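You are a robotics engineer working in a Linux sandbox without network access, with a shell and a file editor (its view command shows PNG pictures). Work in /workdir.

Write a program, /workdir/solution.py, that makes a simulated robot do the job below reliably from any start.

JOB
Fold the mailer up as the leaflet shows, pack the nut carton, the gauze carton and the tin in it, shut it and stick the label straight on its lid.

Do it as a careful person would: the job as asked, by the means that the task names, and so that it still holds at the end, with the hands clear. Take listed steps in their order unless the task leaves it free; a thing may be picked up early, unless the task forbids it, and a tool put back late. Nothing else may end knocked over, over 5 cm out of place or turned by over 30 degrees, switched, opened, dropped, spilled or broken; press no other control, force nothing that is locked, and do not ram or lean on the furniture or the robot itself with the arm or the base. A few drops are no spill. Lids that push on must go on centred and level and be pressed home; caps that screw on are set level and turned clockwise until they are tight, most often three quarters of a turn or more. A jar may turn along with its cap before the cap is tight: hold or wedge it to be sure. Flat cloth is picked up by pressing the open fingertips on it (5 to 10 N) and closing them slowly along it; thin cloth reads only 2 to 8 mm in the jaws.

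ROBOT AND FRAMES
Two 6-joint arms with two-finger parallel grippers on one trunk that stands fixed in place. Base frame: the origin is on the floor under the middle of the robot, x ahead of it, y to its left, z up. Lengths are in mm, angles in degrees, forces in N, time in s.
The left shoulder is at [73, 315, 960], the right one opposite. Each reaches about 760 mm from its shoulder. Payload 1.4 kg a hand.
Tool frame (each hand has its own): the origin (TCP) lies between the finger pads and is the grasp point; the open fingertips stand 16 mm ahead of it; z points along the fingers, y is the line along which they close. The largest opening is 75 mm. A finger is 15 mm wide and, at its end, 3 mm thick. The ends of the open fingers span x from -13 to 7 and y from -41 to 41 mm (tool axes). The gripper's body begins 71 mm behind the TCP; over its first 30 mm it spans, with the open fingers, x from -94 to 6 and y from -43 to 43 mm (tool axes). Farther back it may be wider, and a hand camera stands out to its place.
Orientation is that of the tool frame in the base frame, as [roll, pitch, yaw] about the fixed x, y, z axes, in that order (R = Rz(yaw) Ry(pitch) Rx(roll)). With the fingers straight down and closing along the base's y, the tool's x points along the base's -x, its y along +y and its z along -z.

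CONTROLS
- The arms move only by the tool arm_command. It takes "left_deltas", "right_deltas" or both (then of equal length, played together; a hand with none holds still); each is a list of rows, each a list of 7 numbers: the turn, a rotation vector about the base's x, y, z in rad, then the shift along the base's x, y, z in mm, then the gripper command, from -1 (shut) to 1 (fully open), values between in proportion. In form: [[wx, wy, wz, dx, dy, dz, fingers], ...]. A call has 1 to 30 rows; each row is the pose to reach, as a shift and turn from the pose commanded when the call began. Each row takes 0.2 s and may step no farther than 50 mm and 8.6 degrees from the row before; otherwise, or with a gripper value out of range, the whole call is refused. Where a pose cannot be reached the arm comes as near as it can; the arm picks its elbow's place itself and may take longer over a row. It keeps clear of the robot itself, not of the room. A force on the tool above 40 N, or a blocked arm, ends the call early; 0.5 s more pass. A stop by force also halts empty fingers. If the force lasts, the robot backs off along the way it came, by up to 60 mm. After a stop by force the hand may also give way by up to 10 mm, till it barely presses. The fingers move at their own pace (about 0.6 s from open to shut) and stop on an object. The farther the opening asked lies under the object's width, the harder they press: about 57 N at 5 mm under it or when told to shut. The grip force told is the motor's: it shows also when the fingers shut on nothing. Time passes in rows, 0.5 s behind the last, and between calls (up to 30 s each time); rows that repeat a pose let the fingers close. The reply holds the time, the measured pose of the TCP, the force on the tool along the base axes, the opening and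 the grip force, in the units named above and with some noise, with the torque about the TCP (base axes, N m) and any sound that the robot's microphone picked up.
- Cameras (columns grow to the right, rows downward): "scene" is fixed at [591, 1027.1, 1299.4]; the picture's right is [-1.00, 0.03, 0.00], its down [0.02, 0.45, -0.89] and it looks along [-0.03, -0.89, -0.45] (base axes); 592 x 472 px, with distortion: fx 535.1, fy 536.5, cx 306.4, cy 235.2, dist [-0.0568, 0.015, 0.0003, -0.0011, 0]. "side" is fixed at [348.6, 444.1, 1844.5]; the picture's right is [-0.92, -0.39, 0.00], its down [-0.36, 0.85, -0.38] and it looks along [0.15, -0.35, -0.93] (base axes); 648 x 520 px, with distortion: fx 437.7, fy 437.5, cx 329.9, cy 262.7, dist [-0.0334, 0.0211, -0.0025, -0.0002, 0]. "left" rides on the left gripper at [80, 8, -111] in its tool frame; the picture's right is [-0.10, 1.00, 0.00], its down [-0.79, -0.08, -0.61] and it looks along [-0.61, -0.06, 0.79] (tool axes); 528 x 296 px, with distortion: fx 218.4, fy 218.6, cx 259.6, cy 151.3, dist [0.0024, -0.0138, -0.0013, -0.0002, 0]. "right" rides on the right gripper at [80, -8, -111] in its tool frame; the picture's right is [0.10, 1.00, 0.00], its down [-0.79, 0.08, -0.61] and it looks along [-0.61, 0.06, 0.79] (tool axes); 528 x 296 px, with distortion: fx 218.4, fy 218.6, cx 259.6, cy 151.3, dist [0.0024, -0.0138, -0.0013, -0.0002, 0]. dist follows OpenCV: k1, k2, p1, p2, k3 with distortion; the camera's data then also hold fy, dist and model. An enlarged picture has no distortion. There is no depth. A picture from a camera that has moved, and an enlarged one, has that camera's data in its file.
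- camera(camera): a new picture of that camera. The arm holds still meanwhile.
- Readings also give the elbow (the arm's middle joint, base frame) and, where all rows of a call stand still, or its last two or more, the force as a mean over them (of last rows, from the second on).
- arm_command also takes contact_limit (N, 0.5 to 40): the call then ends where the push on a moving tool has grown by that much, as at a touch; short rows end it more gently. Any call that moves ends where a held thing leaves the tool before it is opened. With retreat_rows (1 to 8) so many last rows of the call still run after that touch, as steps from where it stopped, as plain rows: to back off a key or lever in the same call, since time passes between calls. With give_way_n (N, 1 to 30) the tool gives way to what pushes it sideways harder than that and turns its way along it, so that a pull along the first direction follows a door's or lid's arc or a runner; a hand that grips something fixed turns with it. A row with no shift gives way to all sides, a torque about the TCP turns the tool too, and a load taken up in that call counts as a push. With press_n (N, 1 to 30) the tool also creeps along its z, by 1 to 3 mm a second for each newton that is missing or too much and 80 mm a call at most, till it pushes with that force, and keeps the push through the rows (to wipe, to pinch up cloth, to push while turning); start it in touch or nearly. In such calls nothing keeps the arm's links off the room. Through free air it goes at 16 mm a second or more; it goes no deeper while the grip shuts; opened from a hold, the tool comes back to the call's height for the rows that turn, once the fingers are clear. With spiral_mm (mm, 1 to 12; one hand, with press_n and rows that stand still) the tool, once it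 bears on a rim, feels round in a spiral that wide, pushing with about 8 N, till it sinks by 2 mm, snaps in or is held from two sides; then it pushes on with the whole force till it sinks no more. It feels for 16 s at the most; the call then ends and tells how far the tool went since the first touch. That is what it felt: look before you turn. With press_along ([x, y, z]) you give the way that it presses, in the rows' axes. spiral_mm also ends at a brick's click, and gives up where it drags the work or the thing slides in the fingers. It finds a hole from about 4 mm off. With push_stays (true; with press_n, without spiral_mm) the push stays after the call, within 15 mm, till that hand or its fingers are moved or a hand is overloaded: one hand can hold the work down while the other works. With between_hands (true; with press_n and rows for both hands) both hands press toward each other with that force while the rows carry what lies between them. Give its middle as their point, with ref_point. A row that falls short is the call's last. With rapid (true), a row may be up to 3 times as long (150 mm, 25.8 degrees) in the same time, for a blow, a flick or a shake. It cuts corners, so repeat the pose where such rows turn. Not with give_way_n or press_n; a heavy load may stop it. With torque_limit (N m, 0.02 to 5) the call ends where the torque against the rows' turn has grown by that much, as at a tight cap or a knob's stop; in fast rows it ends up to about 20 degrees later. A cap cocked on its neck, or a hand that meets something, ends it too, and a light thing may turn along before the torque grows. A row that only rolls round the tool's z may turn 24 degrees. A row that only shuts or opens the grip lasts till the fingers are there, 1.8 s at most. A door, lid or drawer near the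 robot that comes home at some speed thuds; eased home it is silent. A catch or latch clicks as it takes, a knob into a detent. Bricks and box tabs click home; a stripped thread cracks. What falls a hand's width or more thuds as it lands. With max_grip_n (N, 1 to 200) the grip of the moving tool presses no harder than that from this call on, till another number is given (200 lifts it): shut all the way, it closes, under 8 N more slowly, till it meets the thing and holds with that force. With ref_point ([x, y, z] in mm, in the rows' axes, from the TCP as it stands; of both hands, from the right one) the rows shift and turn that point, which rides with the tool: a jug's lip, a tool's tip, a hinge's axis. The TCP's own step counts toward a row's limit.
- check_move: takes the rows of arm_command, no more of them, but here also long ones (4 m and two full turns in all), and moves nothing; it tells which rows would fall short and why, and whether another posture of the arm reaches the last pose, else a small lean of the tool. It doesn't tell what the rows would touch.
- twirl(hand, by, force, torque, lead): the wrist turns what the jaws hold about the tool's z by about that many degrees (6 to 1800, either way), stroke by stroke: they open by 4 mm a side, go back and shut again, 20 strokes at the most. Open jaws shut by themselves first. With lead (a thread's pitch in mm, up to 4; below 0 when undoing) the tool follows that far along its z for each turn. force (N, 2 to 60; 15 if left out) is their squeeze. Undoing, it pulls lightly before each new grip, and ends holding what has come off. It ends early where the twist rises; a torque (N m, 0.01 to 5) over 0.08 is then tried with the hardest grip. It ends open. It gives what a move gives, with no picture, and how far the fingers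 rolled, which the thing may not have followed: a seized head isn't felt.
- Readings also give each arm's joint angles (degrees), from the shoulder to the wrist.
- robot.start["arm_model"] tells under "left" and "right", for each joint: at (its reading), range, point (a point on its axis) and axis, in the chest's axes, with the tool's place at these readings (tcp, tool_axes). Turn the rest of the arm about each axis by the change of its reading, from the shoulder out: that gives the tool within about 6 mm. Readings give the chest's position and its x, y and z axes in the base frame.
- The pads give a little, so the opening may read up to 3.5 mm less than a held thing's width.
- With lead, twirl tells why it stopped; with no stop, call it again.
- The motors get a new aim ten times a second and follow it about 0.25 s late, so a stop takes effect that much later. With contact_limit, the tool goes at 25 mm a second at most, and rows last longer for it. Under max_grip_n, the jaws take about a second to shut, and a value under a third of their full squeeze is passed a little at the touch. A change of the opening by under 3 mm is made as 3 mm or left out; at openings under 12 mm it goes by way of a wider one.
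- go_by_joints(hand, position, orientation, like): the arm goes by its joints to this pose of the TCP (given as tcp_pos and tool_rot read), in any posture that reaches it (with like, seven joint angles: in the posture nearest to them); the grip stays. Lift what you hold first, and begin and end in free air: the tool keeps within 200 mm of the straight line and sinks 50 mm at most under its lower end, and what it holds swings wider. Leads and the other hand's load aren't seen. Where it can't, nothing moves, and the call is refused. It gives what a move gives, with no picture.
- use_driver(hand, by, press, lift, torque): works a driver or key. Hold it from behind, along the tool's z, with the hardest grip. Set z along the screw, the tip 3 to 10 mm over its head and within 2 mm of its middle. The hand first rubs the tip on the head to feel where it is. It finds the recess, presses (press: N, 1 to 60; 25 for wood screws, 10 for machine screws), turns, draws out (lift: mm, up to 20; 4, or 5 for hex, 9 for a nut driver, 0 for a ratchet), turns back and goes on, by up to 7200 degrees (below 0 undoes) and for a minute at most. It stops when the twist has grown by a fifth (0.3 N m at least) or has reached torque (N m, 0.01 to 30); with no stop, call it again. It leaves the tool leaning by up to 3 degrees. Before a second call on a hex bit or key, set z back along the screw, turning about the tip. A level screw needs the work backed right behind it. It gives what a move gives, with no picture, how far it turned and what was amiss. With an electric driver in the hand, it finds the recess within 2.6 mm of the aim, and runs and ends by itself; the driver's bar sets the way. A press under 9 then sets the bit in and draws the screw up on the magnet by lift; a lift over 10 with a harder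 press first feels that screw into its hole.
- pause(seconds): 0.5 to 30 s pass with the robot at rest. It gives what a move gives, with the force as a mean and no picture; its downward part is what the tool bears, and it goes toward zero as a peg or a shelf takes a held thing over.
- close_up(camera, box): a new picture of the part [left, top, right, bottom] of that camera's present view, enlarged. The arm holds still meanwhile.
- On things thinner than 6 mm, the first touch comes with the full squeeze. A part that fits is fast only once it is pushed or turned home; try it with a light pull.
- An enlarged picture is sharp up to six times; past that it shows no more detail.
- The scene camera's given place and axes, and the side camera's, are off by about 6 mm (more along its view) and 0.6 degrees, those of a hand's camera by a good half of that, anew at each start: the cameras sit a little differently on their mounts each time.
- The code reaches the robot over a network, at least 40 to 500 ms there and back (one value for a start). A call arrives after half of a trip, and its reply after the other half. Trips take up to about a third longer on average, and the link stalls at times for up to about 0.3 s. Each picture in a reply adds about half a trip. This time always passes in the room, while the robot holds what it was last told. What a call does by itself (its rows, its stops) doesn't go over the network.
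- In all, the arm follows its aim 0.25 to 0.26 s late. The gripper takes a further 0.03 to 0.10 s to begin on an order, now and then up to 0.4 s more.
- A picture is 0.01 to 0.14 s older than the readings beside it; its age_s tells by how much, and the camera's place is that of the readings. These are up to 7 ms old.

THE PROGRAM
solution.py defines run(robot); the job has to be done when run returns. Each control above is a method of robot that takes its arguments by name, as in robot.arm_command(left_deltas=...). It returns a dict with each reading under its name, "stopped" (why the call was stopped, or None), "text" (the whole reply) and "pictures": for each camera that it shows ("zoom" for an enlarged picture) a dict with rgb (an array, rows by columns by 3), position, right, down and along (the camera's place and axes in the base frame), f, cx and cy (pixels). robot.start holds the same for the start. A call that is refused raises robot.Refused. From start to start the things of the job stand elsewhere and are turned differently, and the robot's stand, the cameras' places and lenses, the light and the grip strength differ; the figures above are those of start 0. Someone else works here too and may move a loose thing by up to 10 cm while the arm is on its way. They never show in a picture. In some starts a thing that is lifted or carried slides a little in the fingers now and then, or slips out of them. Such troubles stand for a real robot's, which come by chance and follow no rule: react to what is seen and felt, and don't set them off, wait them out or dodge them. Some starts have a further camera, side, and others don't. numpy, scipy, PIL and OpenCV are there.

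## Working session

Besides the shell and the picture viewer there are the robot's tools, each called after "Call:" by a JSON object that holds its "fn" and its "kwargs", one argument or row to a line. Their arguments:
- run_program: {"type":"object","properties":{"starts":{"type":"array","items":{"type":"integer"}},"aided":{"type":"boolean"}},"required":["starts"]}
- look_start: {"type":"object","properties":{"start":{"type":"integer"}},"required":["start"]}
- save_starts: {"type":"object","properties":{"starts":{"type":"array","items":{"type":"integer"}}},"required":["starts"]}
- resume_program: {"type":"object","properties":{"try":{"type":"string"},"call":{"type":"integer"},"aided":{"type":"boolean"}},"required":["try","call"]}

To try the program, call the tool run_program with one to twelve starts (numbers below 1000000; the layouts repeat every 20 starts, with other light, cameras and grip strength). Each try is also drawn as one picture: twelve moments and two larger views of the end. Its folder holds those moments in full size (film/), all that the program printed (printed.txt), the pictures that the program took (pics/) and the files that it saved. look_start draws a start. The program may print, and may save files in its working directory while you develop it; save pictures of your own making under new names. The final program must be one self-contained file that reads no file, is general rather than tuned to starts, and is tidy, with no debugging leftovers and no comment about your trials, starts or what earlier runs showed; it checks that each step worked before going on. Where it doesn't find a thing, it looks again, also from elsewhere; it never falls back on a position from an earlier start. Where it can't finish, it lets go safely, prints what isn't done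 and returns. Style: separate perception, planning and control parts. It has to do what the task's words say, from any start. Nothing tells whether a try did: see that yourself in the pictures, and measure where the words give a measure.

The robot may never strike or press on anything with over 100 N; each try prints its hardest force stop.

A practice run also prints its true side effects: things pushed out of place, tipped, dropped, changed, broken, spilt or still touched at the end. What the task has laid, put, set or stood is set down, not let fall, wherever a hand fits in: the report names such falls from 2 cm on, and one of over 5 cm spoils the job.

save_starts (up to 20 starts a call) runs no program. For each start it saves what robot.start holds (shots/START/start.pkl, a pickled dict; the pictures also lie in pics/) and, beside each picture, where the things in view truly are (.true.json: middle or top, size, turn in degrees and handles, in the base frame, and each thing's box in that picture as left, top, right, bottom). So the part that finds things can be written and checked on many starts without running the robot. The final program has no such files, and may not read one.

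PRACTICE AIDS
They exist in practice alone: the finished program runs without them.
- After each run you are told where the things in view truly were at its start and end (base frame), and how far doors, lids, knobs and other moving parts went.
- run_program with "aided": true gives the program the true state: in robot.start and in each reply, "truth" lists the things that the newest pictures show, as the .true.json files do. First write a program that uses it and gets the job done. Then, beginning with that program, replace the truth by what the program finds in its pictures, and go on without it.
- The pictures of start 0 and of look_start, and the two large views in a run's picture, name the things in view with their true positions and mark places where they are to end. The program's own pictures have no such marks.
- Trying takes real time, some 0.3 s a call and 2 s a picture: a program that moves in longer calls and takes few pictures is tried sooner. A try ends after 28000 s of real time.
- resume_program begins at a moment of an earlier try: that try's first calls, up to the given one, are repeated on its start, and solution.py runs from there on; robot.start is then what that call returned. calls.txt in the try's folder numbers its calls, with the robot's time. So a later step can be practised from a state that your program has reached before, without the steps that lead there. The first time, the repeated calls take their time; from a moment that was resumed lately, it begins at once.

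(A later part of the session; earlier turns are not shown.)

```bash
cd /workdir && cat /tmp/sub.py; sed -n 262,292p src/job.py; grep -n "^[A-Z_, ]* = " src/geo.py src/model.py src/see.py src/plan.py | cut -c1-170; python3 -m pyflakes --version; python3 -m vulture --version; python3 -m pycodestyle --version
```

```text
def sub(f,a,b):
    f='/workdir/src/'+f+'.py';s=open(f).read();assert s.count(a)==1,(f,a[:40],s.count(a));open(f,'w').write(s.replace(a,b))
def put(f,name,text):
    """replace the def/class `name` (top level or method) by text; append if absent"""
    import re
    f='/workdir/src/'+f+'.py';s=open(f).read();m=re.search(r'^( *)(def|class) '+name+r'\b',s,re.M);text=text.strip('\n')
    if not m: s=s.rstrip('\n')+('\n\n' if text.startswith(' ') else '\n\n\n')+text+'\n'
    else:
        e=re.compile(r'\n+(?= {0,%d}\S)'%len(m.group(1))).search(s,m.end());end=e.start() if e else len(s.rstrip('\n'))
        s=s[:m.start()]+text+s[end:] if text else s[:m.start()].rstrip('\n')+s[end:]
    open(f,'w').write(s)
        rig.move({hand: [poses[-1], Goal(poses[-1], 0, -8 * UP)]}, speed=10)
        self.trace('set', hand)
        self.world.may_have_slid(4, 2, place)

    def turn(self, hand, name, angle):
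        self.crease(hand, self.plan(hand, turning(self.world, name, angle)), name)

    def raise_flap(self, hand, tag):
        """The other hand, which grips the mailer, rolls it aside, and brings it down again once a finger is under the flap."""
        rig, other, work = self.rig, OTHER[hand], self.plan(hand, raising(self.world, tag))
        held = carrying(self.world, rig.goal[other], 'base', [{}] + [{'roll': g.folds['roll']} for g in work])[1:]
        rig.move({other: [rig.goal[other], held[0]]}, speed=5, turn=3)
        self.trace('lifted', other)
        self.travel(hand, work[0])
        rig.move({hand: work[1:3]}, speed=5)
        self.trace('under', hand)
        for i in range(3, len(work) - 4):
            rig.move({hand: [work[i]], other: [Goal(held[i], 0, -np.interp(i, (3, 6, 8), (3, 12, 6)) * UP)]}, speed=4, turn=2)
            self.trace('lower', hand)
        rig.wait(6)
        rig.move({hand: work[-4:]}, speed=8)
        self.world.expect('outer' + tag, 48)
        self.release(other)

    def pinch(self, hand):
        """Close the fingers to a double wall's thickness; if they clamp it, anew."""
        rig = self.rig
        for gap in 9.2, 9.6, 10.0, 10.4:
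            rig.grip(hand, 15)
            rig.grip(hand, gap)
            rig.wait(1.5)
src/geo.py:14:TABLE = 740.0
src/geo.py:15:UP = np.array([0.0, 0.0, 1.0])
src/geo.py:40:    T = np.eye(4)
src/geo.py:49:    R = rot(axis, degrees)
src/geo.py:90:BASE = {'left': vec(60, 300, 960), 'right': vec(60, -300, 960)}
src/geo.py:91:SIDE = {'left': 1.0, 'right': -1.0}
src/geo.py:92:LIMITS = np.array([[-148, 173], [-88, 118], [2, 175], [-88, 88], [2, 178], [-118, 118]], float)
src/geo.py:93:UPPER, FORE, FORE_BEND, WRIST = 264.0, np.hypot(245, 60), np.arctan2(60, 245), 74.0
src/geo.py:94:WRIST_IN_TOOL = vec(-44, 0, -166.3)
src/geo.py:102:    R = np.array([[c, s, 0], [-s, c, 0], [0, 0, 1]]) @ T[:3, :3]
src/geo.py:126:        T = T @ frame(rot(axis, angle), p)
src/model.py:3:CARD = 3.0
src/model.py:39:PANELS = _panels()
src/model.py:40:CREASES = [name for name in PANELS if name != 'base']
src/model.py:70:BOARD, ITEM_HEIGHT = 10.0, 17.0
src/model.py:71:LABEL_LEVEL = TABLE + 75
src/model.py:72:ITEMS = {'gauze carton': (52, 44), 'tin': (48, 48), 'nut carton': (42, 72)}
src/model.py:79:FEEDER, LADEN_BOARD = block(-60, 60, -20, 100, -75, 0), block(-60, 60, -120, 120, 0, BOARD + ITEM_HEIGHT)
src/model.py:96:ARM_SOLIDS = [(1, block(-35, 35, -38, 38, -35, 300)), (2, block(-35, 280, -38, 38, 20, 95)),
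src/model.py:98:FOOT_SOLIDS = [block(-50, 60, -55, 55, -70, 40), block(-150, 65, -300, 100, -130, -65)]
src/model.py:99:MOUNTS = {}
src/model.py:138:        K = np.array([[self.f[0], 0, self.centre[0]], [0, self.f[1], self.centre[1]], [0, 0, 1]])
src/see.py:3:GOOD_FIT = 0.42
src/see.py:4:SEARCH_ORDER = ['back'] + [name for name in CREASES if name not in ('back', 'topL', 'topR')]
src/see.py:5:TELLTALES = {'back': ('base', 'tuck', 'lid'), 'lid': ('tuck',), 'front': ('front_earL', 'front_earR'), 'outerL': ('topL', 'innerL'),
src/see.py:7:MAP_CELL = 6.0
src/see.py:8:TABLE_MAP = np.dstack([*np.mgrid[-90:1050:MAP_CELL, -660:660:MAP_CELL], np.full((190, 220), TABLE)])
src/see.py:9:WORK_AREA = (np.abs(TABLE_MAP[..., 0] - 530) < 200) & (np.abs(TABLE_MAP[..., 1]) < 450)
src/see.py:10:BLANK_MAP = np.min(list(OUTLINE_MAPS.values()), 0)
src/see.py:247:THINGS = {'gauze carton': Looks((45, 34), (-2, 3, -1, -0.03), rectangle(52, 44), ITEM_HEIGHT, range(0, 180, 10), 0.18),
src/plan.py:3:BEAM_FRONT, BEAM_TOP = 166.0, 862.0
src/plan.py:4:HAND_MARGINS = vec(*[0, 2, 5, 7] * 2, 8, 8, 10, 8, 8)
src/plan.py:5:DRAG_PRESS, PRY_GAP, GRIP_DEPTH = 8.0, 66.0, 20.0
src/plan.py:6:FINGER_BACK, PALM = vec(-14, 0, 1), vec(6, 0, -56)
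src/plan.py:7:HOME, BOX_PLACE = vec(385, 0, -89), vec(406, 10, -78)
src/plan.py:8:ACROSS = {'L': -1, 'R': 1}
src/plan.py:9:OTHER = {'left': 'right', 'right': 'left'}
src/plan.py:66:FINGER_POINTS = np.vstack([filled(hand_solids('left', 0)[k], 1.5) for k in (0, 1, 4, 5)])
src/plan.py:67:ARM_SHAPES = [(link, Shape([solid], 25)) for link, solid in ARM_SOLIDS]
src/plan.py:79:PANEL_POINTS = _panel_points()
src/plan.py:405:        F = world.panels(**folds)[panel]
src/plan.py:483:SWEEPS = {'front': ('front', (-25, -123.9), (0, 1), 15, (0, .5, -1), range(-24, 37, 12), (1, .3, .1)),
src/plan.py:485:WALL_BENDING = 120.0
src/plan.py:511:GRIPS = {'front': ('front', 38, -94, 37), 'back': ('lid', 58, 210, 52), 'tuck': ('tuck', -5, 255, 42)}
src/plan.py:537:        F = world.panels(**{name: a})[name]
src/plan.py:636:BERTHS = {'gauze carton': (27, 29), 'tin': (29, -17), 'nut carton': (-32, 3)}
src/plan.py:637:WAYS_IN = {'gauze carton': ((23, 24), (24, 25)), 'tin': ((-20, -14), (21, -22)), 'nut carton': ((-28, 3), (-30, 3))}
src/plan.py:638:HELD_AHEAD = {'gauze carton': -11, 'tin': 1, 'nut carton': -6}
src/plan.py:639:MOST_SKEW = {'gauze carton': 8, 'tin': 0, 'nut carton': 32}
src/plan.py:670:    R = aim(rot((1, 0, 0), lean) @ -UP, (0, -1, 0))
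src/plan.py:676:    G = world.ground
src/plan.py:689:    G = world.ground[:3, :3]
src/plan.py:693:        F = world.panels(**folds)['lid']
src/plan.py:718:    G = world.ground
src/plan.py:733:LABEL_SPOT, LABEL_HOLD, LABEL_DROOP = vec(15, 2, 72), 31.0, 6.0
src/plan.py:734:LAYING_SLOPES = [(abs(slope - 32) / 4, slope) for slope in range(28, 47, 2)]
src/plan.py:741:        R = rot((-1, 0, 0), slope) @ rot(UP, swing) @ facing((0, 1, 0), side * UP)
python3.13: No module named pyflakes
python3.13: No module named vulture
python3.13: No module named pycodestyle
```

```bash
cd /workdir && sed -n 478,535p src/plan.py; sed -n 630,668p src/plan.py; sed -n 728,762p src/plan.py; sed -n 1,12p src/see.py; sed -n 225,283p src/see.py; sed -n 66,100p src/model.py
```

```text
    away = unit(-F[:3, 2] - 2 * max(F[2, 2], 0) * F[:3, :2] @ unit(inward))
    near = above_table(frame(p=room * away) @ goal.pose)
    return [Goal(pose, 0, folds=goal.folds) for pose in (near, frame(p=8 * away - (depth + 25) * near[:3, 2]) @ near)]


SWEEPS = {'front': ('front', (-25, -123.9), (0, 1), 15, (0, .5, -1), range(-24, 37, 12), (1, .3, .1)),
          'back': ('tuck', (-71.9, 255), (1, 0), 32, (1, .3, -.4), range(-36, 37, 12), (.3, .3, .03))}
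WALL_BENDING = 120.0


def sweeping(world, wall, angle, squeeze):
    """The shut fingers push the front wall from outside, or the back wall by the tuck flap's side, round its crease and
    ease it back. At the peak they push harder by the squeeze."""
    G, now = world.ground[:3, :3], world.folds[wall]
    panel, edge, inward, depth, pointing, leans, weights = SWEEPS[wall]
    lever = (edge + depth * unit(inward) - PANELS[wall][1]) @ PANELS[wall][2]
    arc = [(a, min(1, (a - now) / 35) * WALL_BENDING / lever + squeeze * (a == angle))
           for a in np.linspace(now, angle, int((angle - now) / 15) + 2)]
    arc += [(a, 0) for a in np.linspace(angle, max(now, 0.6 * angle), 4)[1:]]
    arc = [(a, force, world.panels(tilt=0, **{wall: a})[panel]) for a, force in arc]

    def stage(i, R):
        a, force, F = arc[i]
        goal = Goal(behind(F, panel, edge, inward, depth, R), 0, force * F[:3, 2], {'tilt': 0, wall: a}, (panel,))
        if goal.pose is None or -F[:3, 2] @ R[:, 2] > 0.65:
            return []
        if i == len(arc) - 1:
            return [goal] + leaving(goal, F, inward, depth, 10 + lever / 8)
        return [goal] if i else leaving(goal, F, inward, depth, 10)[::-1] + [goal]
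    turns = fan(facing(G @ pointing, G[:, 1]), leans, range(-36, 37, 12), range(-84, 85, 14), weights)
    return turns, [partial(stage, i) for i in range(len(arc))]


GRIPS = {'front': ('front', 38, -94, 37), 'back': ('lid', 58, 210, 52), 'tuck': ('tuck', -5, 255, 42)}


def grasping(world, hand, wall, states):
    """The fingers take a wall from above (the back wall by the lid), on the hand's own side, and carry it through
    these states."""
    panel, x, y, lean = GRIPS[wall]
    F, k = world.panels()[panel], -SIDE[hand]

    def path(R, inward, before):
        pose, touch = placed(R, apply(F, (k * (x - inward), y, CARD / 2))), tuple(carried_by(panel))
        goals = [Goal(pose @ frame(p=-back * UP), 36, touch=touch) for back in (before, 0)]
        poses = carrying(world, pose, panel, [{}] + states)[1:]
        return goals + [Goal(P, 0, folds=folds, touch=touch, alone=True) for P, folds in zip(poses, states)]
    along = F[:3, :2] @ (-k * np.tan(np.radians(lean)), -np.sign(y))
    turns = fan(facing(along, F[:3, 2]), swings=range(-15, 16, 5), weights=(0, 5, 0))
    return [(cost + inward / 12 + (60 - before) / 20, R, inward, before)
            for (cost, R), inward, before in product(turns, (0, 12, 24, 36), (60, 42))], path


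def turning(world, name, angle):
    """The shut fingertips take an ear or a wing round its upright crease, which they keep well away from, and ease it back."""
    k, m, G, now = ACROSS[name[-1]], -1 if name.startswith('front') else 1, world.ground[:3, :3], world.folds[name]
    xs, y, most = ((129, 129), 186, 1.5) if name.startswith('wing') else ((116, 121), 90, 1.0)

        goals = [Goal(placed(R, above - 30 * R[:, 2], part), 0), Goal(placed(R, above + 6 * UP, part), 0),
                 Goal(placed(R, p - UP, part), 0, folds=states[0])]
        return goals + [Goal(placed(R, p, part), 0, -force * UP, folds) for folds in states]
    return [(cost + more + max(0, R[:, 0] @ inward), R, spot) for cost, R in turns for more, *spot in spots], path


BERTHS = {'gauze carton': (27, 29), 'tin': (29, -17), 'nut carton': (-32, 3)}
WAYS_IN = {'gauze carton': ((23, 24), (24, 25)), 'tin': ((-20, -14), (21, -22)), 'nut carton': ((-28, 3), (-30, 3))}
HELD_AHEAD = {'gauze carton': -11, 'tin': 1, 'nut carton': -6}
MOST_SKEW = {'gauze carton': 8, 'tin': 0, 'nut carton': 32}


def within_walls(world, pose):
    return all(np.abs(apply(inverse(world.ground), pose[:3, 3]))[:2] < (78, 50))


def packing(world, name, pose):
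    """The fingers take an item, which stands in this pose, by its sides, lower it into the mailer where there is room
    and bring it to its berth just above the floor. At the end of their reach they come and go on a slant, and may take
    a carton as far askew as its berth allows."""
    width, ahead, spots = ITEMS[name][0], HELD_AHEAD[name], (*WAYS_IN[name], BERTHS[name])
    first, slack = (90, 14) if within_walls(world, pose) else (48, 22)
    above = vec(-np.interp(pose[0, 3], (520, 570), (0, 25)), 0, first)

    def path(lean, more, turn, skew):
        held = width + 0.42 * abs(skew)
        take = pose @ frame(rot(UP, turn)) @ reaching_in(lean + more, flat_frame(0, ahead, skew, 0))
        entry, via, end = (world.ground @ reaching_in(lean, flat_frame(x, y + ahead, skew / 2, CARD)) for x, y in spots)
        goals = [(take, off, min(75, held + slack)) for off in (above, 20 * UP, 0 * UP)] + [(take, above, held)]
        goals += [(entry, up * UP, held) for up in (90, 24, 6)] + [(via, 6 * UP, held), (end, 0 * UP, held + 6)]
        return [Goal(frame(p=off) @ P, gap, snug=6) for P, off, gap in goals]
    lean = np.interp(np.mean(spots, 0)[1] + ahead, (-18, -3, 5, 17), (26, 34, 38, 40))
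    turns = range(0, 360, 15) if name == 'tin' else (0, 180)
    skews = range(-MOST_SKEW[name], MOST_SKEW[name] + 1, 8)
    return [(abs(off) / 4 + abs(more) / 3 + abs(skew) / 4, lean + off, more, turn, skew)
            for off, more, turn, skew in product((-2, 0, 2), (-12, -6, 0, 7, 14), turns, skews)], path


def reaching_in(lean, spot):
        return goals
    leant = aim(G[:3, :3] @ rot((1, 0, 0), 35) @ -UP, -G[:3, 1])
    return fan(leant, range(-20, 21, 10), (-4, 0, 4), weights=(1, 20, 0))[::2], path


LABEL_SPOT, LABEL_HOLD, LABEL_DROOP = vec(15, 2, 72), 31.0, 6.0
LAYING_SLOPES = [(abs(slope - 32) / 4, slope) for slope in range(28, 47, 2)]


def peeling(world, label):
    """The fingers, sloping down to it, pinch the label's overhanging end by its faces and lift it off the feeder, in
    a grip in which they can also lay it."""
    def path(swing, slope, side, laid):
        R = rot((-1, 0, 0), slope) @ rot(UP, swing) @ facing((0, 1, 0), side * UP)
        pinch = label @ placed(R, vec(np.interp(swing, (-80, -25, 25, 80), (-18, 0, 0, 18)), -LABEL_HOLD, 0))
        before = frame(p=label[:3, :3] @ rot(UP, swing) @ (0, -36, 0)) @ pinch
        goals = [Goal(before, 22), Goal(pinch, 22), Goal(frame(p=90 * UP) @ pinch, 0)]
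        return goals + laying(world, flush_grip(label, pinch))[1](laid)
    return [(abs(swing - 20) / 15 + abs(slope - 30) / 4 + cost, swing, slope, side, laid)
            for swing, slope, side in product(range(-80, 81, 5), (26, 30, 34, 38, 42), (1, -1)) for cost, laid in LAYING_SLOPES[::2]], path


def flush_grip(label, pose):
    """The tool's pose in the label's frame, once fingers that shut in this pose have turned it flush with their pads."""
    grip = inverse(label) @ pose
    return about(apply(grip, TIP), (1, 0, 0), np.degrees(np.arctan2(-grip[2, 2], grip[1, 2]))) @ grip


def laying(world, grip):
    """The fingers, which have this pose in the label's frame, set its far end on the lid and lower the rest."""
    def path(slope):
        track = (-37, 90), (-16, 55), (-20, 40), (-27, 25), (-31, 10)
        return [Goal(world.ground @ frame(rot((-1, 0, 0), slope), LABEL_SPOT + (0, y, z)) @ frame(p=(0, LABEL_HOLD, 0)) @ grip,
                     0, snug=4) for y, z in track]
    return LAYING_SLOPES, path


GOOD_FIT = 0.42
SEARCH_ORDER = ['back'] + [name for name in CREASES if name not in ('back', 'topL', 'topR')]
TELLTALES = {'back': ('base', 'tuck', 'lid'), 'lid': ('tuck',), 'front': ('front_earL', 'front_earR'), 'outerL': ('topL', 'innerL'),
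             'outerR': ('topR', 'innerR')}
MAP_CELL = 6.0
TABLE_MAP = np.dstack([*np.mgrid[-90:1050:MAP_CELL, -660:660:MAP_CELL], np.full((190, 220), TABLE)])
WORK_AREA = (np.abs(TABLE_MAP[..., 0] - 530) < 200) & (np.abs(TABLE_MAP[..., 1]) < 450)
BLANK_MAP = np.min(list(OUTLINE_MAPS.values()), 0)


        white = np.minimum(np.maximum((colour - 0.9) / 0.4, (sample(view.rgb, pixels) - 210.0) / 28).min(-1), 1)
        if not self.height:
            white *= 1 - sample(view.card, pixels)
        return [np.float32(np.clip(mark, 0, 1)) for mark in (hue / 0.3, white)]

    def stencils(self, yaw, foot, cell, half):
        """Weights for the two marks on a map of the top's plane, on which the foot shows shifted this far."""
        def drawn(points):
            hull = cv2.convexHull(np.round(16 * (points[:, ::-1] / cell + half)).astype(np.int32))
            return cv2.fillConvexPoly(np.zeros((2 * half + 1,) * 2, np.uint8), hull, 1, shift=4)

        def rim(area, width):
            return (cv2.distanceTransform(area, cv2.DIST_L2, 3) * cell < width) & (area > 0)

        def contrast(area, whole, width):
            ring = rim(1 - whole, width)
            return np.float32(area / area.sum() - ring / max(ring.sum(), 1))
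        top, patch = (outline @ rot(UP, yaw)[:2, :2].T for outline in (self.outline, self.patch))
        body, patch = drawn(np.vstack([top, top + foot])), drawn(patch)
        return contrast(body > patch, body, self.height / 2), contrast(rim(patch, 5), patch, 4.5) * self.patch.any()


THINGS = {'gauze carton': Looks((45, 34), (-2, 3, -1, -0.03), rectangle(52, 44), ITEM_HEIGHT, range(0, 180, 10), 0.18),
          'nut carton': Looks((32, 62), (-1, 0, 1, -0.05), rectangle(42, 72), ITEM_HEIGHT, range(0, 180, 10), 0.3),
          'tin': Looks((0, 0), (1, -2, 1, -0.04), cv2.ellipse2Poly((0, 0), (240, 240), 0, 0, 360, 10) / 10, ITEM_HEIGHT, (0,), 0.3),
          'label': Looks((60, 85), (0, 0, -1.5, 0.5), rectangle(104, 129), 0, range(-90, 90, 10), 0.48),
          'peeled label': Looks((60, 85), (0, 0, 0, 1), rectangle(70, 95), 0, range(-90, 90, 6), 0.52)}


def match_thing(view, name, plane, reach, cell, yaws):
    """How well a thing shows at best with its top in this plane, within this reach of the origin, and in what pose."""
    looks = THINGS[name]
    half = int((np.linalg.norm(looks.outline, axis=1).max() + 1.4 * looks.height) / cell)
    n = int(reach / cell) + half
    spots = np.dstack([*np.mgrid[-n:n + 1, -n:n + 1] * cell, np.zeros((2 * n + 1,) * 2)])
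    pixels, shown = view.sees(apply(plane, spots))
    marks = [mark * shown for mark in looks.marks(view, pixels)]
    eye, best = apply(inverse(plane), view.pose[:3, 3]), (-np.inf,)
    foot = np.clip(eye[:2] * looks.height / (abs(eye[2]) + looks.height), -18, 18)
    for yaw in yaws:
        hue, white = (cv2.matchTemplate(*pair, cv2.TM_CCORR) for pair in zip(marks, looks.stencils(yaw, foot, cell, half)))
        merit = np.maximum(hue, 0) * (bool(looks.height) + white)
        i, j = np.unravel_index(merit.argmax(), merit.shape)
        if merit[i, j] > best[0]:
            best = merit[i, j], plane @ frame(rot(UP, yaw), spots[i + half, j + half])
    return best


def find_thing(views, name, plane, reach, share=1.0):
    """The pose in which a thing stands on this plane, within this reach of its origin; None if its merit is under this
    share of the least."""
    looks, matches = THINGS[name], []
    for view in views:
        top = plane @ frame(p=looks.height * UP)
        top[:3, 3] = match_thing(view, name, top, reach, 2.5, looks.yaws)[1][:3, 3]
        top = match_thing(view, name, top, min(reach, 20), 1.5, looks.yaws)[1]
        matches.append(match_thing(view, name, top, 4, 0.5, range(-7, 8) if len(looks.yaws) > 1 else (0,)))
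    merit, top = max(matches, key=lambda match: match[0])
    return top @ frame(p=-looks.height * UP) if merit > share * looks.least else None
    F, (_, point, out) = frames[crease], PANELS[crease][:3]
    return apply(F, (*point, CARD / 2)), F[:3, :3] @ (out[1], -out[0], 0)


BOARD, ITEM_HEIGHT = 10.0, 17.0
LABEL_LEVEL = TABLE + 75
ITEMS = {'gauze carton': (52, 44), 'tin': (48, 48), 'nut carton': (42, 72)}


def block(x0, x1, y0, y1, z0, z1):
    return np.array([(x, y, z) for x in (x0, x1) for y in (y0, y1) for z in (z0, z1)], float)


FEEDER, LADEN_BOARD = block(-60, 60, -20, 100, -75, 0), block(-60, 60, -120, 120, 0, BOARD + ITEM_HEIGHT)


def hand_solids(hand, gap):
    """Convex pieces of a gripper (corner points, tool frame): fingers first, then body and camera."""
    sections = [(16, -3.5, 2), (-9, -21, 5.5), (-35, -45, 16), (-49, -62, 22), (-62, -93, 22)]
    solids = []
    for k in (-1, 1):
        rings = [[(x, k * (gap / 2 + y), z) for x in (back, 6.5) for y in (0, thick)] for z, back, thick in sections]
        solids += [np.array(a + b, float) for a, b in zip(rings, rings[1:])]
    wide = max(43, gap / 2 + 22)
    y = 8 * SIDE[hand]
    return solids + [block(-94, 6.5, -wide, wide, -71, -60), block(-88, 4, -43, 43, -90, -71),
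                     block(-94, -12, -32, 32, -200, -90), block(-12, 80, y - 6, y + 6, -128, -116),
                     block(74, 106, y - 13, y + 13, -138, -105)]


ARM_SOLIDS = [(1, block(-35, 35, -38, 38, -35, 300)), (2, block(-35, 280, -38, 38, 20, 95)),
              (2, block(-50, 70, -55, 55, -45, 115)), (3, block(-30, 105, -35, 35, -30, 100))]
FOOT_SOLIDS = [block(-50, 60, -55, 55, -70, 40), block(-150, 65, -300, 100, -130, -65)]
MOUNTS = {}
```

```bash
cd /workdir && cat > /tmp/e.py <<'EOF'
exec(open('/tmp/sub.py').read())
import re
for f in 'ctl','dev':
    p=f'/workdir/src/{f}.py';s=open(p).read().replace('after_call','_listen');open(p,'w').write(s)
sub('job','''        with suppress(Failed):
            self.until(self.past('lid', 89), '', *(partial(self.press_lid, 'right', force) for force in (6, 9)))
        self.until(self.past('lid', 81), 'the lid does not stay shut', *[partial(self.press_lid, 'right', 13)] * 2)
''','''        presses = [partial(self.press_lid, 'right', force) for force in (6, 9, 13, 13, 13)]
        with suppress(Failed):
            self.until(self.past('lid', 89), 'the lid is not quite level', *presses[:2])
        self.until(self.past('lid', 81), 'the lid does not stay shut', *presses[2:])
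''')
sub('job','''        for i in range(1, top + 1, 4):
            rig.move({hand: work[i:min(i + 4, top + 1)]}, speed=6)
            self.trace(name, hand)
''','''        rig.move({hand: work[1:top + 1]}, speed=6)
''')
sub('job','''ITEM_GRIP = 8.0
PARKED =''','''ITEM_GRIP = 8.0  # N
# Joint angles: out of the way, and for looking over the table.
PARKED =''')
sub('job','HOVERS = [','# Varied poses over the blank, from which its known outline shows the arms\' errors.\nHOVERS = [')
sub('job','FRONT_EDGE = ','# Where the blank is first lifted: the angles that grow, the panel, a spot of its edge, and the way in from there.\nFRONT_EDGE = ')
sub('job','HOLDS = ','# Spots (cost, x, y) at which one hand holds the blank down while the other works at a wall.\nHOLDS = ')
sub('job','SIDE_WALL = ','# The creases of a side wall that has clicked home.\nSIDE_WALL = ')
sub('job','FLAP_STATES = ','# Angles of lid and tuck flap while the flap is creased.\nFLAP_STATES = ')
sub('job','DRAWN_OUT = ','# How far the fingers that lead the tuck flap have drawn out at each angle of the lid.\nDRAWN_OUT = ')
sub('ctl','DEAD_UP, DEAD_DOWN =','# Degrees by which friction keeps each joint behind its aim, turning up and down.\nDEAD_UP, DEAD_DOWN =')
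sub('plan','SWEEPS = ','# For each wall: the panel pushed, a spot of its edge, the way and depth in, and the fingers\' way, leans and their costs.\nSWEEPS = ')
sub('plan','WALL_BENDING = 120.0','WALL_BENDING = 120.0  # N mm')
sub('plan','GRIPS = ','# Panel, spot in the blank, and the fingers\' lean.\nGRIPS = ')
sub('plan','BERTHS = ','# For each item: its place in the mailer, the way there, where the fingers hold it, and how far askew they may.\nBERTHS = ')
sub('plan','BEAM_FRONT, BEAM_TOP = 166.0, 862.0','BEAM_FRONT, BEAM_TOP = 166.0, 862.0  # the beam that carries the arms')
sub('plan','HOME, BOX_PLACE = vec(385, 0, -89), vec(406, 10, -78)','HOME, BOX_PLACE = vec(385, 0, -89), vec(406, 10, -78)  # x, y and yaw at which both hands reach the blank, and the box')
sub('see','TELLTALES = ','# The further panels by which a crease\'s angle shows.\nTELLTALES = ')
sub('world','LINK_MASSES = ','# Link, mass (kg) and its centre.\nLINK_MASSES = ')
sub('world','STIFFNESS = vec(80, 80, 80, 10, 10, 10)','STIFFNESS = vec(80, 80, 80, 10, 10, 10)  # N m per radian')
sub('world','ARM_MEAN = ','# What is known of an arm\'s errors before the first picture.\nARM_MEAN = ')
sub('model','MOUNTS = {}','MOUNTS = {}  # each hand\'s camera in its tool frame, as the robot tells it')
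EOF
python3 /tmp/e.py; sed -n 1,66p src/model.py; sed -n 84,128p src/geo.py
```

```text
CARD = 3.0


def _mirrored(half):
    return half + [(-x, y) for x, y in half[::-1]]


def _panels():
    """name: (parent, point on the crease, direction in which the panel leaves it, outline, indices of creased edges)."""
    ear = [(85, 56.8), (129.7, 56.8), (133.6, 60.7), (133.6, 106.2), (108.9, 120.3), (85, 122)]
    panels = {
        'base': (None, (0, 0), (1, 0), _mirrored([(88.3, -54.1), (88.3, 54.1)]), (0, 1, 2, 3)),
        'front': ('base', (0, -54.1), (0, -1), _mirrored([(1e-3, -113), (5.4, -114.5), (9.4, -118.5), (10.9, -123.9),
                                                          (85, -123.9), (85, -54.1)]), (4, 5, 6)),
        'back': ('base', (0, 54.1), (0, 1), _mirrored([(85, 54.1), (85, 125.2)]), (0, 1, 2, 3)),
        'lid': ('back', (0, 125.2), (0, 1), _mirrored([(77, 125.2), (77, 229)]), (0, 1, 2, 3)),
        'tuck': ('lid', (0, 229), (0, 1), _mirrored([(71.9, 229), (71.9, 270.6), (70.3, 278.6), (65.5, 286),
                                                     (58.4, 290.7), (50.2, 292.4)]), (11,)),
    }
    for tag, k in (('L', -1), ('R', 1)):
        sided = {
            'front_ear': ('front', 85, [(x, -y) for x, y in ear], (5,)),
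            'back_ear': ('back', 85, ear, (5,)),
            'outer': ('base', 88.3, [(88.3, -55), (159.2, -55), (159.2, 55), (88.3, 55)], (1, 3)),
            'top': ('outer' + tag, 159.2, [(159.2, -51), (166.1, -51), (166.1, 51), (159.2, 51)], (1, 3)),
            'inner': ('top' + tag, 166.1, [(166.1, -51), (233, -47.9), (233, -38.5), (235.8, -37), (235.8, -19),
                                           (233, -17.5), (233, 17.5), (235.8, 19), (235.8, 37), (233, 38.5),
                                           (233, 47.9), (166.1, 51)], (11,)),
            'wing': ('lid', 77, [(77, 126.8), (86.5, 128), (96.8, 131.7), (107.2, 137.7), (117.3, 146.3),
                                 (127.5, 157.2), (137.7, 170.3), (137.7, 199.7), (77, 221.3)], (8,)),
        }
        for name, (parent, x0, outline, creased) in sided.items():
            panels[name + tag] = (parent, (k * x0, 0), (k, 0), [(k * x, y) for x, y in outline], creased)
    return panels


PANELS = _panels()
CREASES = [name for name in PANELS if name != 'base']


def resting_edge(folds, tag):
    """How far out on this side the mailer touches the table."""
    return 90.0 if folds.get('outer' + tag, 0.0) > 10 else 236.0


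def panel_frames(base, folds):
    """For each panel, the frame that takes its points in the flat blank to where they are. Beside the creases'
    angles, folds may hold the tilt by which the whole mailer has rocked back on its back crease, its roll to one
    side (to the right if positive), and another place (x, y, yaw) for it."""
    if 'place' in folds:
        base = flat_frame(*folds['place'])
    roll = folds.get('roll', 0.0)
    if roll:
        base = base @ about(vec(np.sign(roll) * resting_edge(folds, 'LR'[int(roll > 0)]), 0, 0), (0, 1, 0), roll)
    frames = {'base': base @ about(vec(*PANELS['back'][1], CARD / 2), (-1, 0, 0), folds.get('tilt', 0.0))}
    for name in CREASES:
        parent, point, out = PANELS[name][:3]
        frames[name] = frames[parent] @ about(vec(*point, CARD / 2), (out[1], -out[0], 0), folds.get(name, 0.0))
    return frames


def crease_line(frames, crease):
    """A point on a crease, and the axis about which its panel folds up."""
    F, (_, point, out) = frames[crease], PANELS[crease][:3]
    """Tool orientation with the fingers along z and the camera's side towards x."""
    z = unit(z)
    y = unit(np.cross(z, x))
    return np.column_stack([np.cross(y, z), y, z])


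BASE = {'left': vec(60, 300, 960), 'right': vec(60, -300, 960)}
SIDE = {'left': 1.0, 'right': -1.0}
LIMITS = np.array([[-148, 173], [-88, 118], [2, 175], [-88, 88], [2, 178], [-118, 118]], float)
UPPER, FORE, FORE_BEND, WRIST = 264.0, np.hypot(245, 60), np.arctan2(60, 245), 74.0
WRIST_IN_TOOL = vec(-44, 0, -166.3)


def joints_for(hand, T):
    """Joint angles (degrees) that put the tool at T, or None out of reach."""
    w = apply(T, WRIST_IN_TOOL) - BASE[hand]
    swing = np.arctan2(w[1], w[0])
    c, s = np.cos(swing), np.sin(swing)
    R = np.array([[c, s, 0], [-s, c, 0], [0, 0, 1]]) @ T[:3, :3]
    pitch = np.arctan2(-R[2, 2], R[0, 2])
    yaw = np.arcsin(np.clip(R[1, 2], -1, 1))
    roll = np.arctan2(R[1, 0], R[1, 1])
    r = np.hypot(w[0], w[1]) - 20 - WRIST * np.cos(pitch)
    z = w[2] + WRIST * np.sin(pitch)
    bend = (r * r + z * z - UPPER ** 2 - FORE ** 2) / (2 * UPPER * FORE)
    if abs(bend) > 1:
        return None
    bend = np.arccos(bend)
    q2 = np.arctan2(r, z) - np.arctan2(FORE * np.sin(bend), UPPER + FORE * np.cos(bend))
    q3 = bend + FORE_BEND
    q4 = pitch - q2 - (q3 - np.pi / 2)
    k = SIDE[hand]
    return np.degrees([-k * swing, q2, q3, q4, np.pi / 2 + k * yaw, -k * roll])


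def link_frames(hand, q):
    """Frames after each of the six joints, then the tool's."""
    k = SIDE[hand]
    steps = [(BASE[hand], UP, -k * q[0]), ((20, 0, 0), (0, 1, 0), q[1]), ((0, 0, UPPER), (0, 1, 0), q[2] - 90),
             ((245, 0, 60), (0, 1, 0), q[3]), ((WRIST, 0, 0), UP, k * (q[4] - 90)), ((0, 0, 0), (1, 0, 0), -k * q[5])]
    T, out = np.eye(4), []
    for p, axis, angle in steps:
        T = T @ frame(rot(axis, angle), p)
        out.append(T)
    return out + [T @ frame(rot((0, 1, 0), 90), (166.3, 0, -44))]
```

```bash
cd /workdir && cat > tools/final.py <<'EOF'
"""Build the final, tidy solution.py from src/."""
import re, ast, collections
R=lambda n: open(f'/workdir/src/{n}.py').read().strip('\n')
DOC='''"""Folds the mailer up, packs the two cartons and the tin in it, shuts it and sticks the label on its lid.

Parts:
  Models      geometry, the arms' kinematics, the mailer's panels and creases, the cameras.
  Perception  a running estimate of the mailer's place and folds and of the arms' errors; finders for the other things.
  Planning    reach and clearance of the arms, and the strokes of the fingers.
  Control     driving the soft arms to true poses, playing the strokes, and the job's steps with their checks.

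Lengths are in mm, angles in degrees and forces in N. Poses are 4 x 4 matrices in the robot's base frame. The mailer's
frame has its origin in the middle of its base, x to the right and y towards the lid.
"""
'''
def head(t): return '# '+'='*118+f'\n# {t}\n# '+'='*118+'\n\n'
geo=R('geo');i=geo.index('TABLE = ')
job=R('job')
job=re.sub(r'^ *self\.trace\(.*\n','',job,flags=re.M)
def sub(a,b):
    global job
    assert job.count(a)==1,a;job=job.replace(a,b)
sub('''    def see(self, views):
        return track_mailer(self.world, views, self.former)

''','')
sub('fit = self.see(views)','fit = track_mailer(world, views, self.former)')
sub('        return views, tips\n','')
N='\n\n\n'
out=DOC+'\n'+geo[:i]+head('Models')+geo[i:]+N+R('model')+N+head('Perception')+R('world')+N+R('see')+N+head('Planning')+R('plan')+N+head('Control')+R('ctl')+N+job+'\n'
tree=ast.parse(out)
words=collections.Counter(re.findall(r'[A-Za-z_]\w*',re.sub(r'""".*?"""|#[^\n]*','',out,flags=re.S)))
for n in ast.walk(tree):
    if isinstance(n,(ast.FunctionDef,ast.ClassDef)) and words[n.name]<2 and n.name!='run': print('unused',n.name)
    if isinstance(n,ast.alias) and words[n.asname or n.name]<2: print('unused import',n.name)
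    if isinstance(n,ast.FunctionDef):
        st={x.id for x in ast.walk(n) if isinstance(x,ast.Name) and isinstance(x.ctx,ast.Store)}|{a.arg for a in n.args.args}
        ld={x.id for x in ast.walk(n) if isinstance(x,ast.Name) and not isinstance(x.ctx,ast.Store)}
        if st-ld-{'_','self'}: print('unused local',n.name,st-ld-{'_','self'})
for n in tree.body:
    if isinstance(n,ast.Assign):
        for x in ast.walk(n.targets[0]):
            if isinstance(x,ast.Name) and words[x.id]<2: print('unused const',x.id)
defs=collections.Counter(n.name for n in tree.body if isinstance(n,(ast.FunctionDef,ast.ClassDef)));print([k for k,v in defs.items() if v>1])
print(len(out.split('\n')),'lines; longest',max(map(len,out.split('\n'))),'; over 130:',sum(len(l)>130 for l in out.split('\n')))
open('/workdir/solution.py','w').write(out)
EOF
python3 tools/final.py; python3 -c "import solution"; grep -n -i "trace\|truth\|pickle\|open(\|print(" solution.py | cut -c1-200; awk 'length>130{print FILENAME":"FNR": "$0}' src/{geo,model,world,see,plan,ctl,job}.py | grep -v self.trace
```

```text
unused local find_fingertip {'count'}
unused import least_squares
unused on_level
[]
2735 lines; longest 144 ; over 130: 19
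2726:                print(f'Stopped: {failure}. Not done:', ', '.join(s.__name__.replace('_', ' ') for s in self.STEPS[number:]))
src/see.py:6: TELLTALES = {'back': ('base', 'tuck', 'lid'), 'lid': ('tuck',), 'front': ('front_earL', 'front_earR'), 'outerL': ('topL', 'innerL'),
src/see.py:95:             strength = edge_strength(view, pixels, normals, cut, np.linspace(-reach, reach + np.maximum(cut, 0)[:, None], 9)[..., 0].T).max(1)
src/see.py:105:         return ([dict(back=a, tilt=a) for a in np.arange(0, 45, 1.0)] + [dict(back=a, tilt=0) for a in np.arange(30, 125, 1.0)]), PANELS
src/see.py:148:             world.expect(name, angle, min(world.doubt(name) + abs(angle - expected[name]), 10 if name.startswith('top') else 1.5 * spread))
src/see.py:156:             return likeness(world, views, state, panels, 1.5)[0].sum() - 3 * bool(state) - min(surprise, 40) / (8 if name in unsure else 3)
src/see.py:250:           'tin': Looks((0, 0), (1, -2, 1, -0.04), cv2.ellipse2Poly((0, 0), (240, 240), 0, 0, 360, 10) / 10, ITEM_HEIGHT, (0,), 0.3),
src/plan.py:253:             left = min(left, part.distances(frames[link], room[::4] if link > 1 else own[:len(shape.points)])[0] - (6 if link > 1 else 15))
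src/plan.py:383:     spots = np.vstack([p[(off_outline(name, p) < -18) & (apply(frames[name], p)[:, 2] < TABLE + 6)] for name, p in PANEL_POINTS.items()])
src/plan.py:550:     return fan(facing(G @ (-.4 * k, .2 + .2 * m, -1), G[:, 1]), range(-27, 28, 9), range(-27, 28, 9), range(-84, 85, 12), (.3, .3, .05)), stages
src/plan.py:702:         goal = Goal(frame(p=-sunk * F[:3, 2]) @ pose, 0, force * F[:3, 2] * (angles[i] > angles[max(0, i - 1)]), folds, ('lid', 'tuck'))
src/plan.py:705:     turns = fan(facing(G @ (0.4 * SIDE[hand], 0.2, -1), G[:, 0]), range(-32, 33, 8), range(-24, 25, 8), range(-75, 76, 15), (.3, .1, .05))
src/plan.py:750:             for swing, slope, side in product(range(-80, 81, 5), (26, 30, 34, 38, 42), (1, -1)) for cost, laid in LAYING_SLOPES[::2]], path
src/job.py:211:         reached = min(work[:top + 1], key=lambda goal: np.linalg.norm(apply(goal.pose, TIP) - rig.tip(hand)) - 8 * (goal is work[top]))
src/job.py:621:         self.until(self.near(place, mm, degrees), 'the mailer does not come into reach', *(partial(move, i) for i in (0, 0, 1, 0)))
src/job.py:633:         until(self.past('back', 3.5), 'the front edge does not lift', *(partial(self.pry, 'left', force, 33) for force in (8, 9, 10)))
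src/job.py:659:                 self.bring(self.planner.gripping_place(hand, partial(grasping, hand=hand, wall=wall, states=upright), place), 9, 3)
src/job.py:661:         self.until(gripped, f'the {wall} wall is not gripped', *(partial(front if wall == 'front' else back, not i) for i in range(4)),
src/job.py:673:         self.until(self.past('outer' + tag, 30), 'the side flap does not rise', *[partial(self.raise_flap, hand, tag)] * 4, ready=fold_ears)
src/job.py:697:             self.until(lambda: name in self.set_down and self.shows(name, (*BERTHS[name], CARD), 7, 0.4), f'the {name} is not packed',
```

```bash
cd /workdir && grep -n "on_level" src/*.py tools/*.py | cut -c1-140; sed -n 86,162p src/see.py; sed -n 245,256p src/plan.py; sed -n 380,385p src/plan.py;  sed -n 698,708p src/plan.py; cat fk.sh
```

```text
src/model.py:142:    def on_level(self, pixels, z):
    frames, total = world.panels(**(folds or {})), np.zeros((len(PANELS), 2))
    which = np.array([name in panels for name in PANELS])[EDGE_PANEL]
    of_lid = np.isin(list(PANELS), carried_by('lid'))[EDGE_PANEL[which]] & ('back' in world.locked)
    for view in views:
        *edges, seen = world.edges_in(view, frames, which)
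        seen &= ~of_lid | (np.abs(apply(inverse(world.ground), edges[0])) > (97, 63, 81)).any(1)
        if seen.any():
            points, pixels, normals, cut = (values[seen] for values in edges)
            reach = 0.7 + slack * view.f[0] / np.linalg.norm(points - view.pose[:3, 3], axis=1)[:, None]
            strength = edge_strength(view, pixels, normals, cut, np.linspace(-reach, reach + np.maximum(cut, 0)[:, None], 9)[..., 0].T).max(1)
            card = sample(view.card, pixels - (reach + 2) * normals)
            merit = np.tanh(strength / 0.06) * (0.3 + 0.7 * card) + 0.3 * card - 0.65 - (points[:, 2] < TABLE - 4)
            np.add.at(total, EDGE_PANEL[which][seen], np.column_stack([merit, np.ones(len(merit))]))
    return total.T


def fold_choices(world, name):
    """The states to try for one crease, and the panels that tell them apart."""
    if name == 'back':
        return ([dict(back=a, tilt=a) for a in np.arange(0, 45, 1.0)] + [dict(back=a, tilt=0) for a in np.arange(30, 125, 1.0)]), PANELS
    top, inner = 'top' + name[-1], 'inner' + name[-1]
    if name == inner:
        return [{top: 0.46 * a, inner: 0.54 * a} for a in range(0, 190, 3)], [name]
    if name.startswith('outer'):
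        rolled = [{top: 0.42 * a, inner: 0.58 * a} for a in (0, 40, 80, 105, 130, 180)]
        return [{name: a, **state} for a in np.arange(-8, 96, 2.5) for state in rolled], carried_by(name)
    if name == 'lid' and 'tuck' not in world.locked and world.doubt('tuck') + world.folds['tuck'] > 15:
        return [dict(lid=a, tuck=t) for a in range(-12, 99, 3) for t in (0, *range(36, 130, 9))], carried_by(name)
    return [{name: a} for a in np.arange(-40 if 'ear' in name else -15, 130, 2.5)], carried_by(name)


def find_place(world, views, folds):
    """The place near the known one in which the mailer, so folded, covers nothing but card in the views."""
    frames, ground = world.panels(**folds), world.ground
    points = np.vstack([apply(frames[name], np.insert(EDGE_POINT - 4 * EDGE_NORMAL, 2, 1.5, 1)[EDGE_PANEL == i][::3])
                        for i, name in enumerate(PANELS)])
    shifts = np.mgrid[-120:121:8, -120:121:8, :1].reshape(3, -1).T
    best = (-np.inf, ground)
    for turn in range(-48, 49, 4):
        turned = about(ground[:3, 3], UP, turn)
        scores = -0.02 * (np.linalg.norm(shifts, axis=1) + abs(turn))
        for view in views:
            pixels, shown = view.sees(apply(turned, points) + shifts[:, None])
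            scores += np.where(shown, sample(view.card, pixels), 0.8).sum(1)
        best = max(best, (scores.max(), frame(p=shifts[scores.argmax()]) @ turned @ ground), key=lambda pair: pair[0])
    return best[1]


def track_mailer(world, views, former):
    """Fit the mailer to the views, whether it has been folded as expected or is nearer its former folds, and also if
    it has been moved. Returns how good the fit is."""
    for name in ANGLES:
        world.expect(name, *world.locked.get(name, (None, np.hypot(world.doubt(name), 1.0))))
    prior, expected = (world.x, world.cov), world.folds
    unsure = [name.replace('tilt', 'back') for name in ANGLES if world.doubt(name) > 3.5]
    unsure += [name for name in ('outerL', 'outerR') if expected[name] > 70]

    def fit(place, folds, spread):
        world.x, world.cov = prior[0].copy(), prior[1].copy()
        world.may_have_slid(spread, spread / 2, place)
        for name in folds.keys() - world.locked.keys():
            angle = folds[name]
            world.expect(name, angle, min(world.doubt(name) + abs(angle - expected[name]), 10 if name.startswith('top') else 1.5 * spread))
        world.observe(views, 4)

    def search(name):
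        states, panels = fold_choices(world, name)

        def merit(state):
            surprise = min(abs(state.get(name, world.folds[name]) - folds[name]) for folds in (expected, former))
            return likeness(world, views, state, panels, 1.5)[0].sum() - 3 * bool(state) - min(surprise, 40) / (8 if name in unsure else 3)
        for crease, angle in max([{}] + states, key=merit).items():
            world.expect(crease, angle)

    def refine(place, folds):
        fit(place, folds, 4)
        for searched in unsure, ():
            left[[0, 4]] = 50
        left = (left - np.maximum(HAND_MARGINS, tips or 0)).min()
        if tips and hand in self.laden:
            tip = apply(frames[6], TIP)
            left = min(left, np.linalg.norm(room - tip, axis=1).min(initial=tip[2] - TABLE) - 50)
        own = np.vstack([apply(frames[6], shape.points)] + [apply(frames[k], s.points) for k, s in ARM_SHAPES[1:]])
        left = min(left, beam_room(own) - 8)
        for link, part in ARM_SHAPES:
            left = min(left, part.distances(frames[link], room[::4] if link > 1 else own[:len(shape.points)])[0] - (6 if link > 1 else 15))
        return min(left, elbow_room(shape, frames, arms))

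    def rate(self, hand, goals, arms, rooms, limit=np.inf):
def dragging(world, hand, places, table_edge):
    """The shut fingertips bear on the flat blank, to the hand's side of its middle, and go with it through places."""
    frames = world.panels()
    spots = np.vstack([p[(off_outline(name, p) < -18) & (apply(frames[name], p)[:, 2] < TABLE + 6)] for name, p in PANEL_POINTS.items()])
    tracks = np.array([apply(place, spots) for place in places])
    middle = tracks.mean((0, 1))
        local = apply(inverse(F) @ pose, FINGER_POINTS)
        sunk = local[off_outline('lid', local) <= 0, 2].max(initial=0)
        if sunk > (8 if angles[i] < 40 else 1):
            return []
        goal = Goal(frame(p=-sunk * F[:3, 2]) @ pose, 0, force * F[:3, 2] * (angles[i] > angles[max(0, i - 1)]), folds, ('lid', 'tuck'))
        off = [Goal(frame(p=-14 * F[:3, 2]) @ goal.pose @ frame(p=-back * UP), 0, folds=folds) for back in (0, 30)]
        return off[::-1] * (i == 0) + [goal] + off * (i == len(angles) - 1)
    turns = fan(facing(G @ (0.4 * SIDE[hand], 0.2, -1), G[:, 0]), range(-32, 33, 8), range(-24, 25, 8), range(-75, 76, 15), (.3, .1, .05))
    return turns, [partial(stage, i) for i in range(len(angles))]


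#!/bin/bash
cd /workdir; OMP_NUM_THREADS=1 python3 fake.py $1 2>&1 | grep -v '^ *[~^]' | awk '/^  File/{f=$0;getline;l=$0;next} {if(l!=""){print f;print l;l=""} print}'
```

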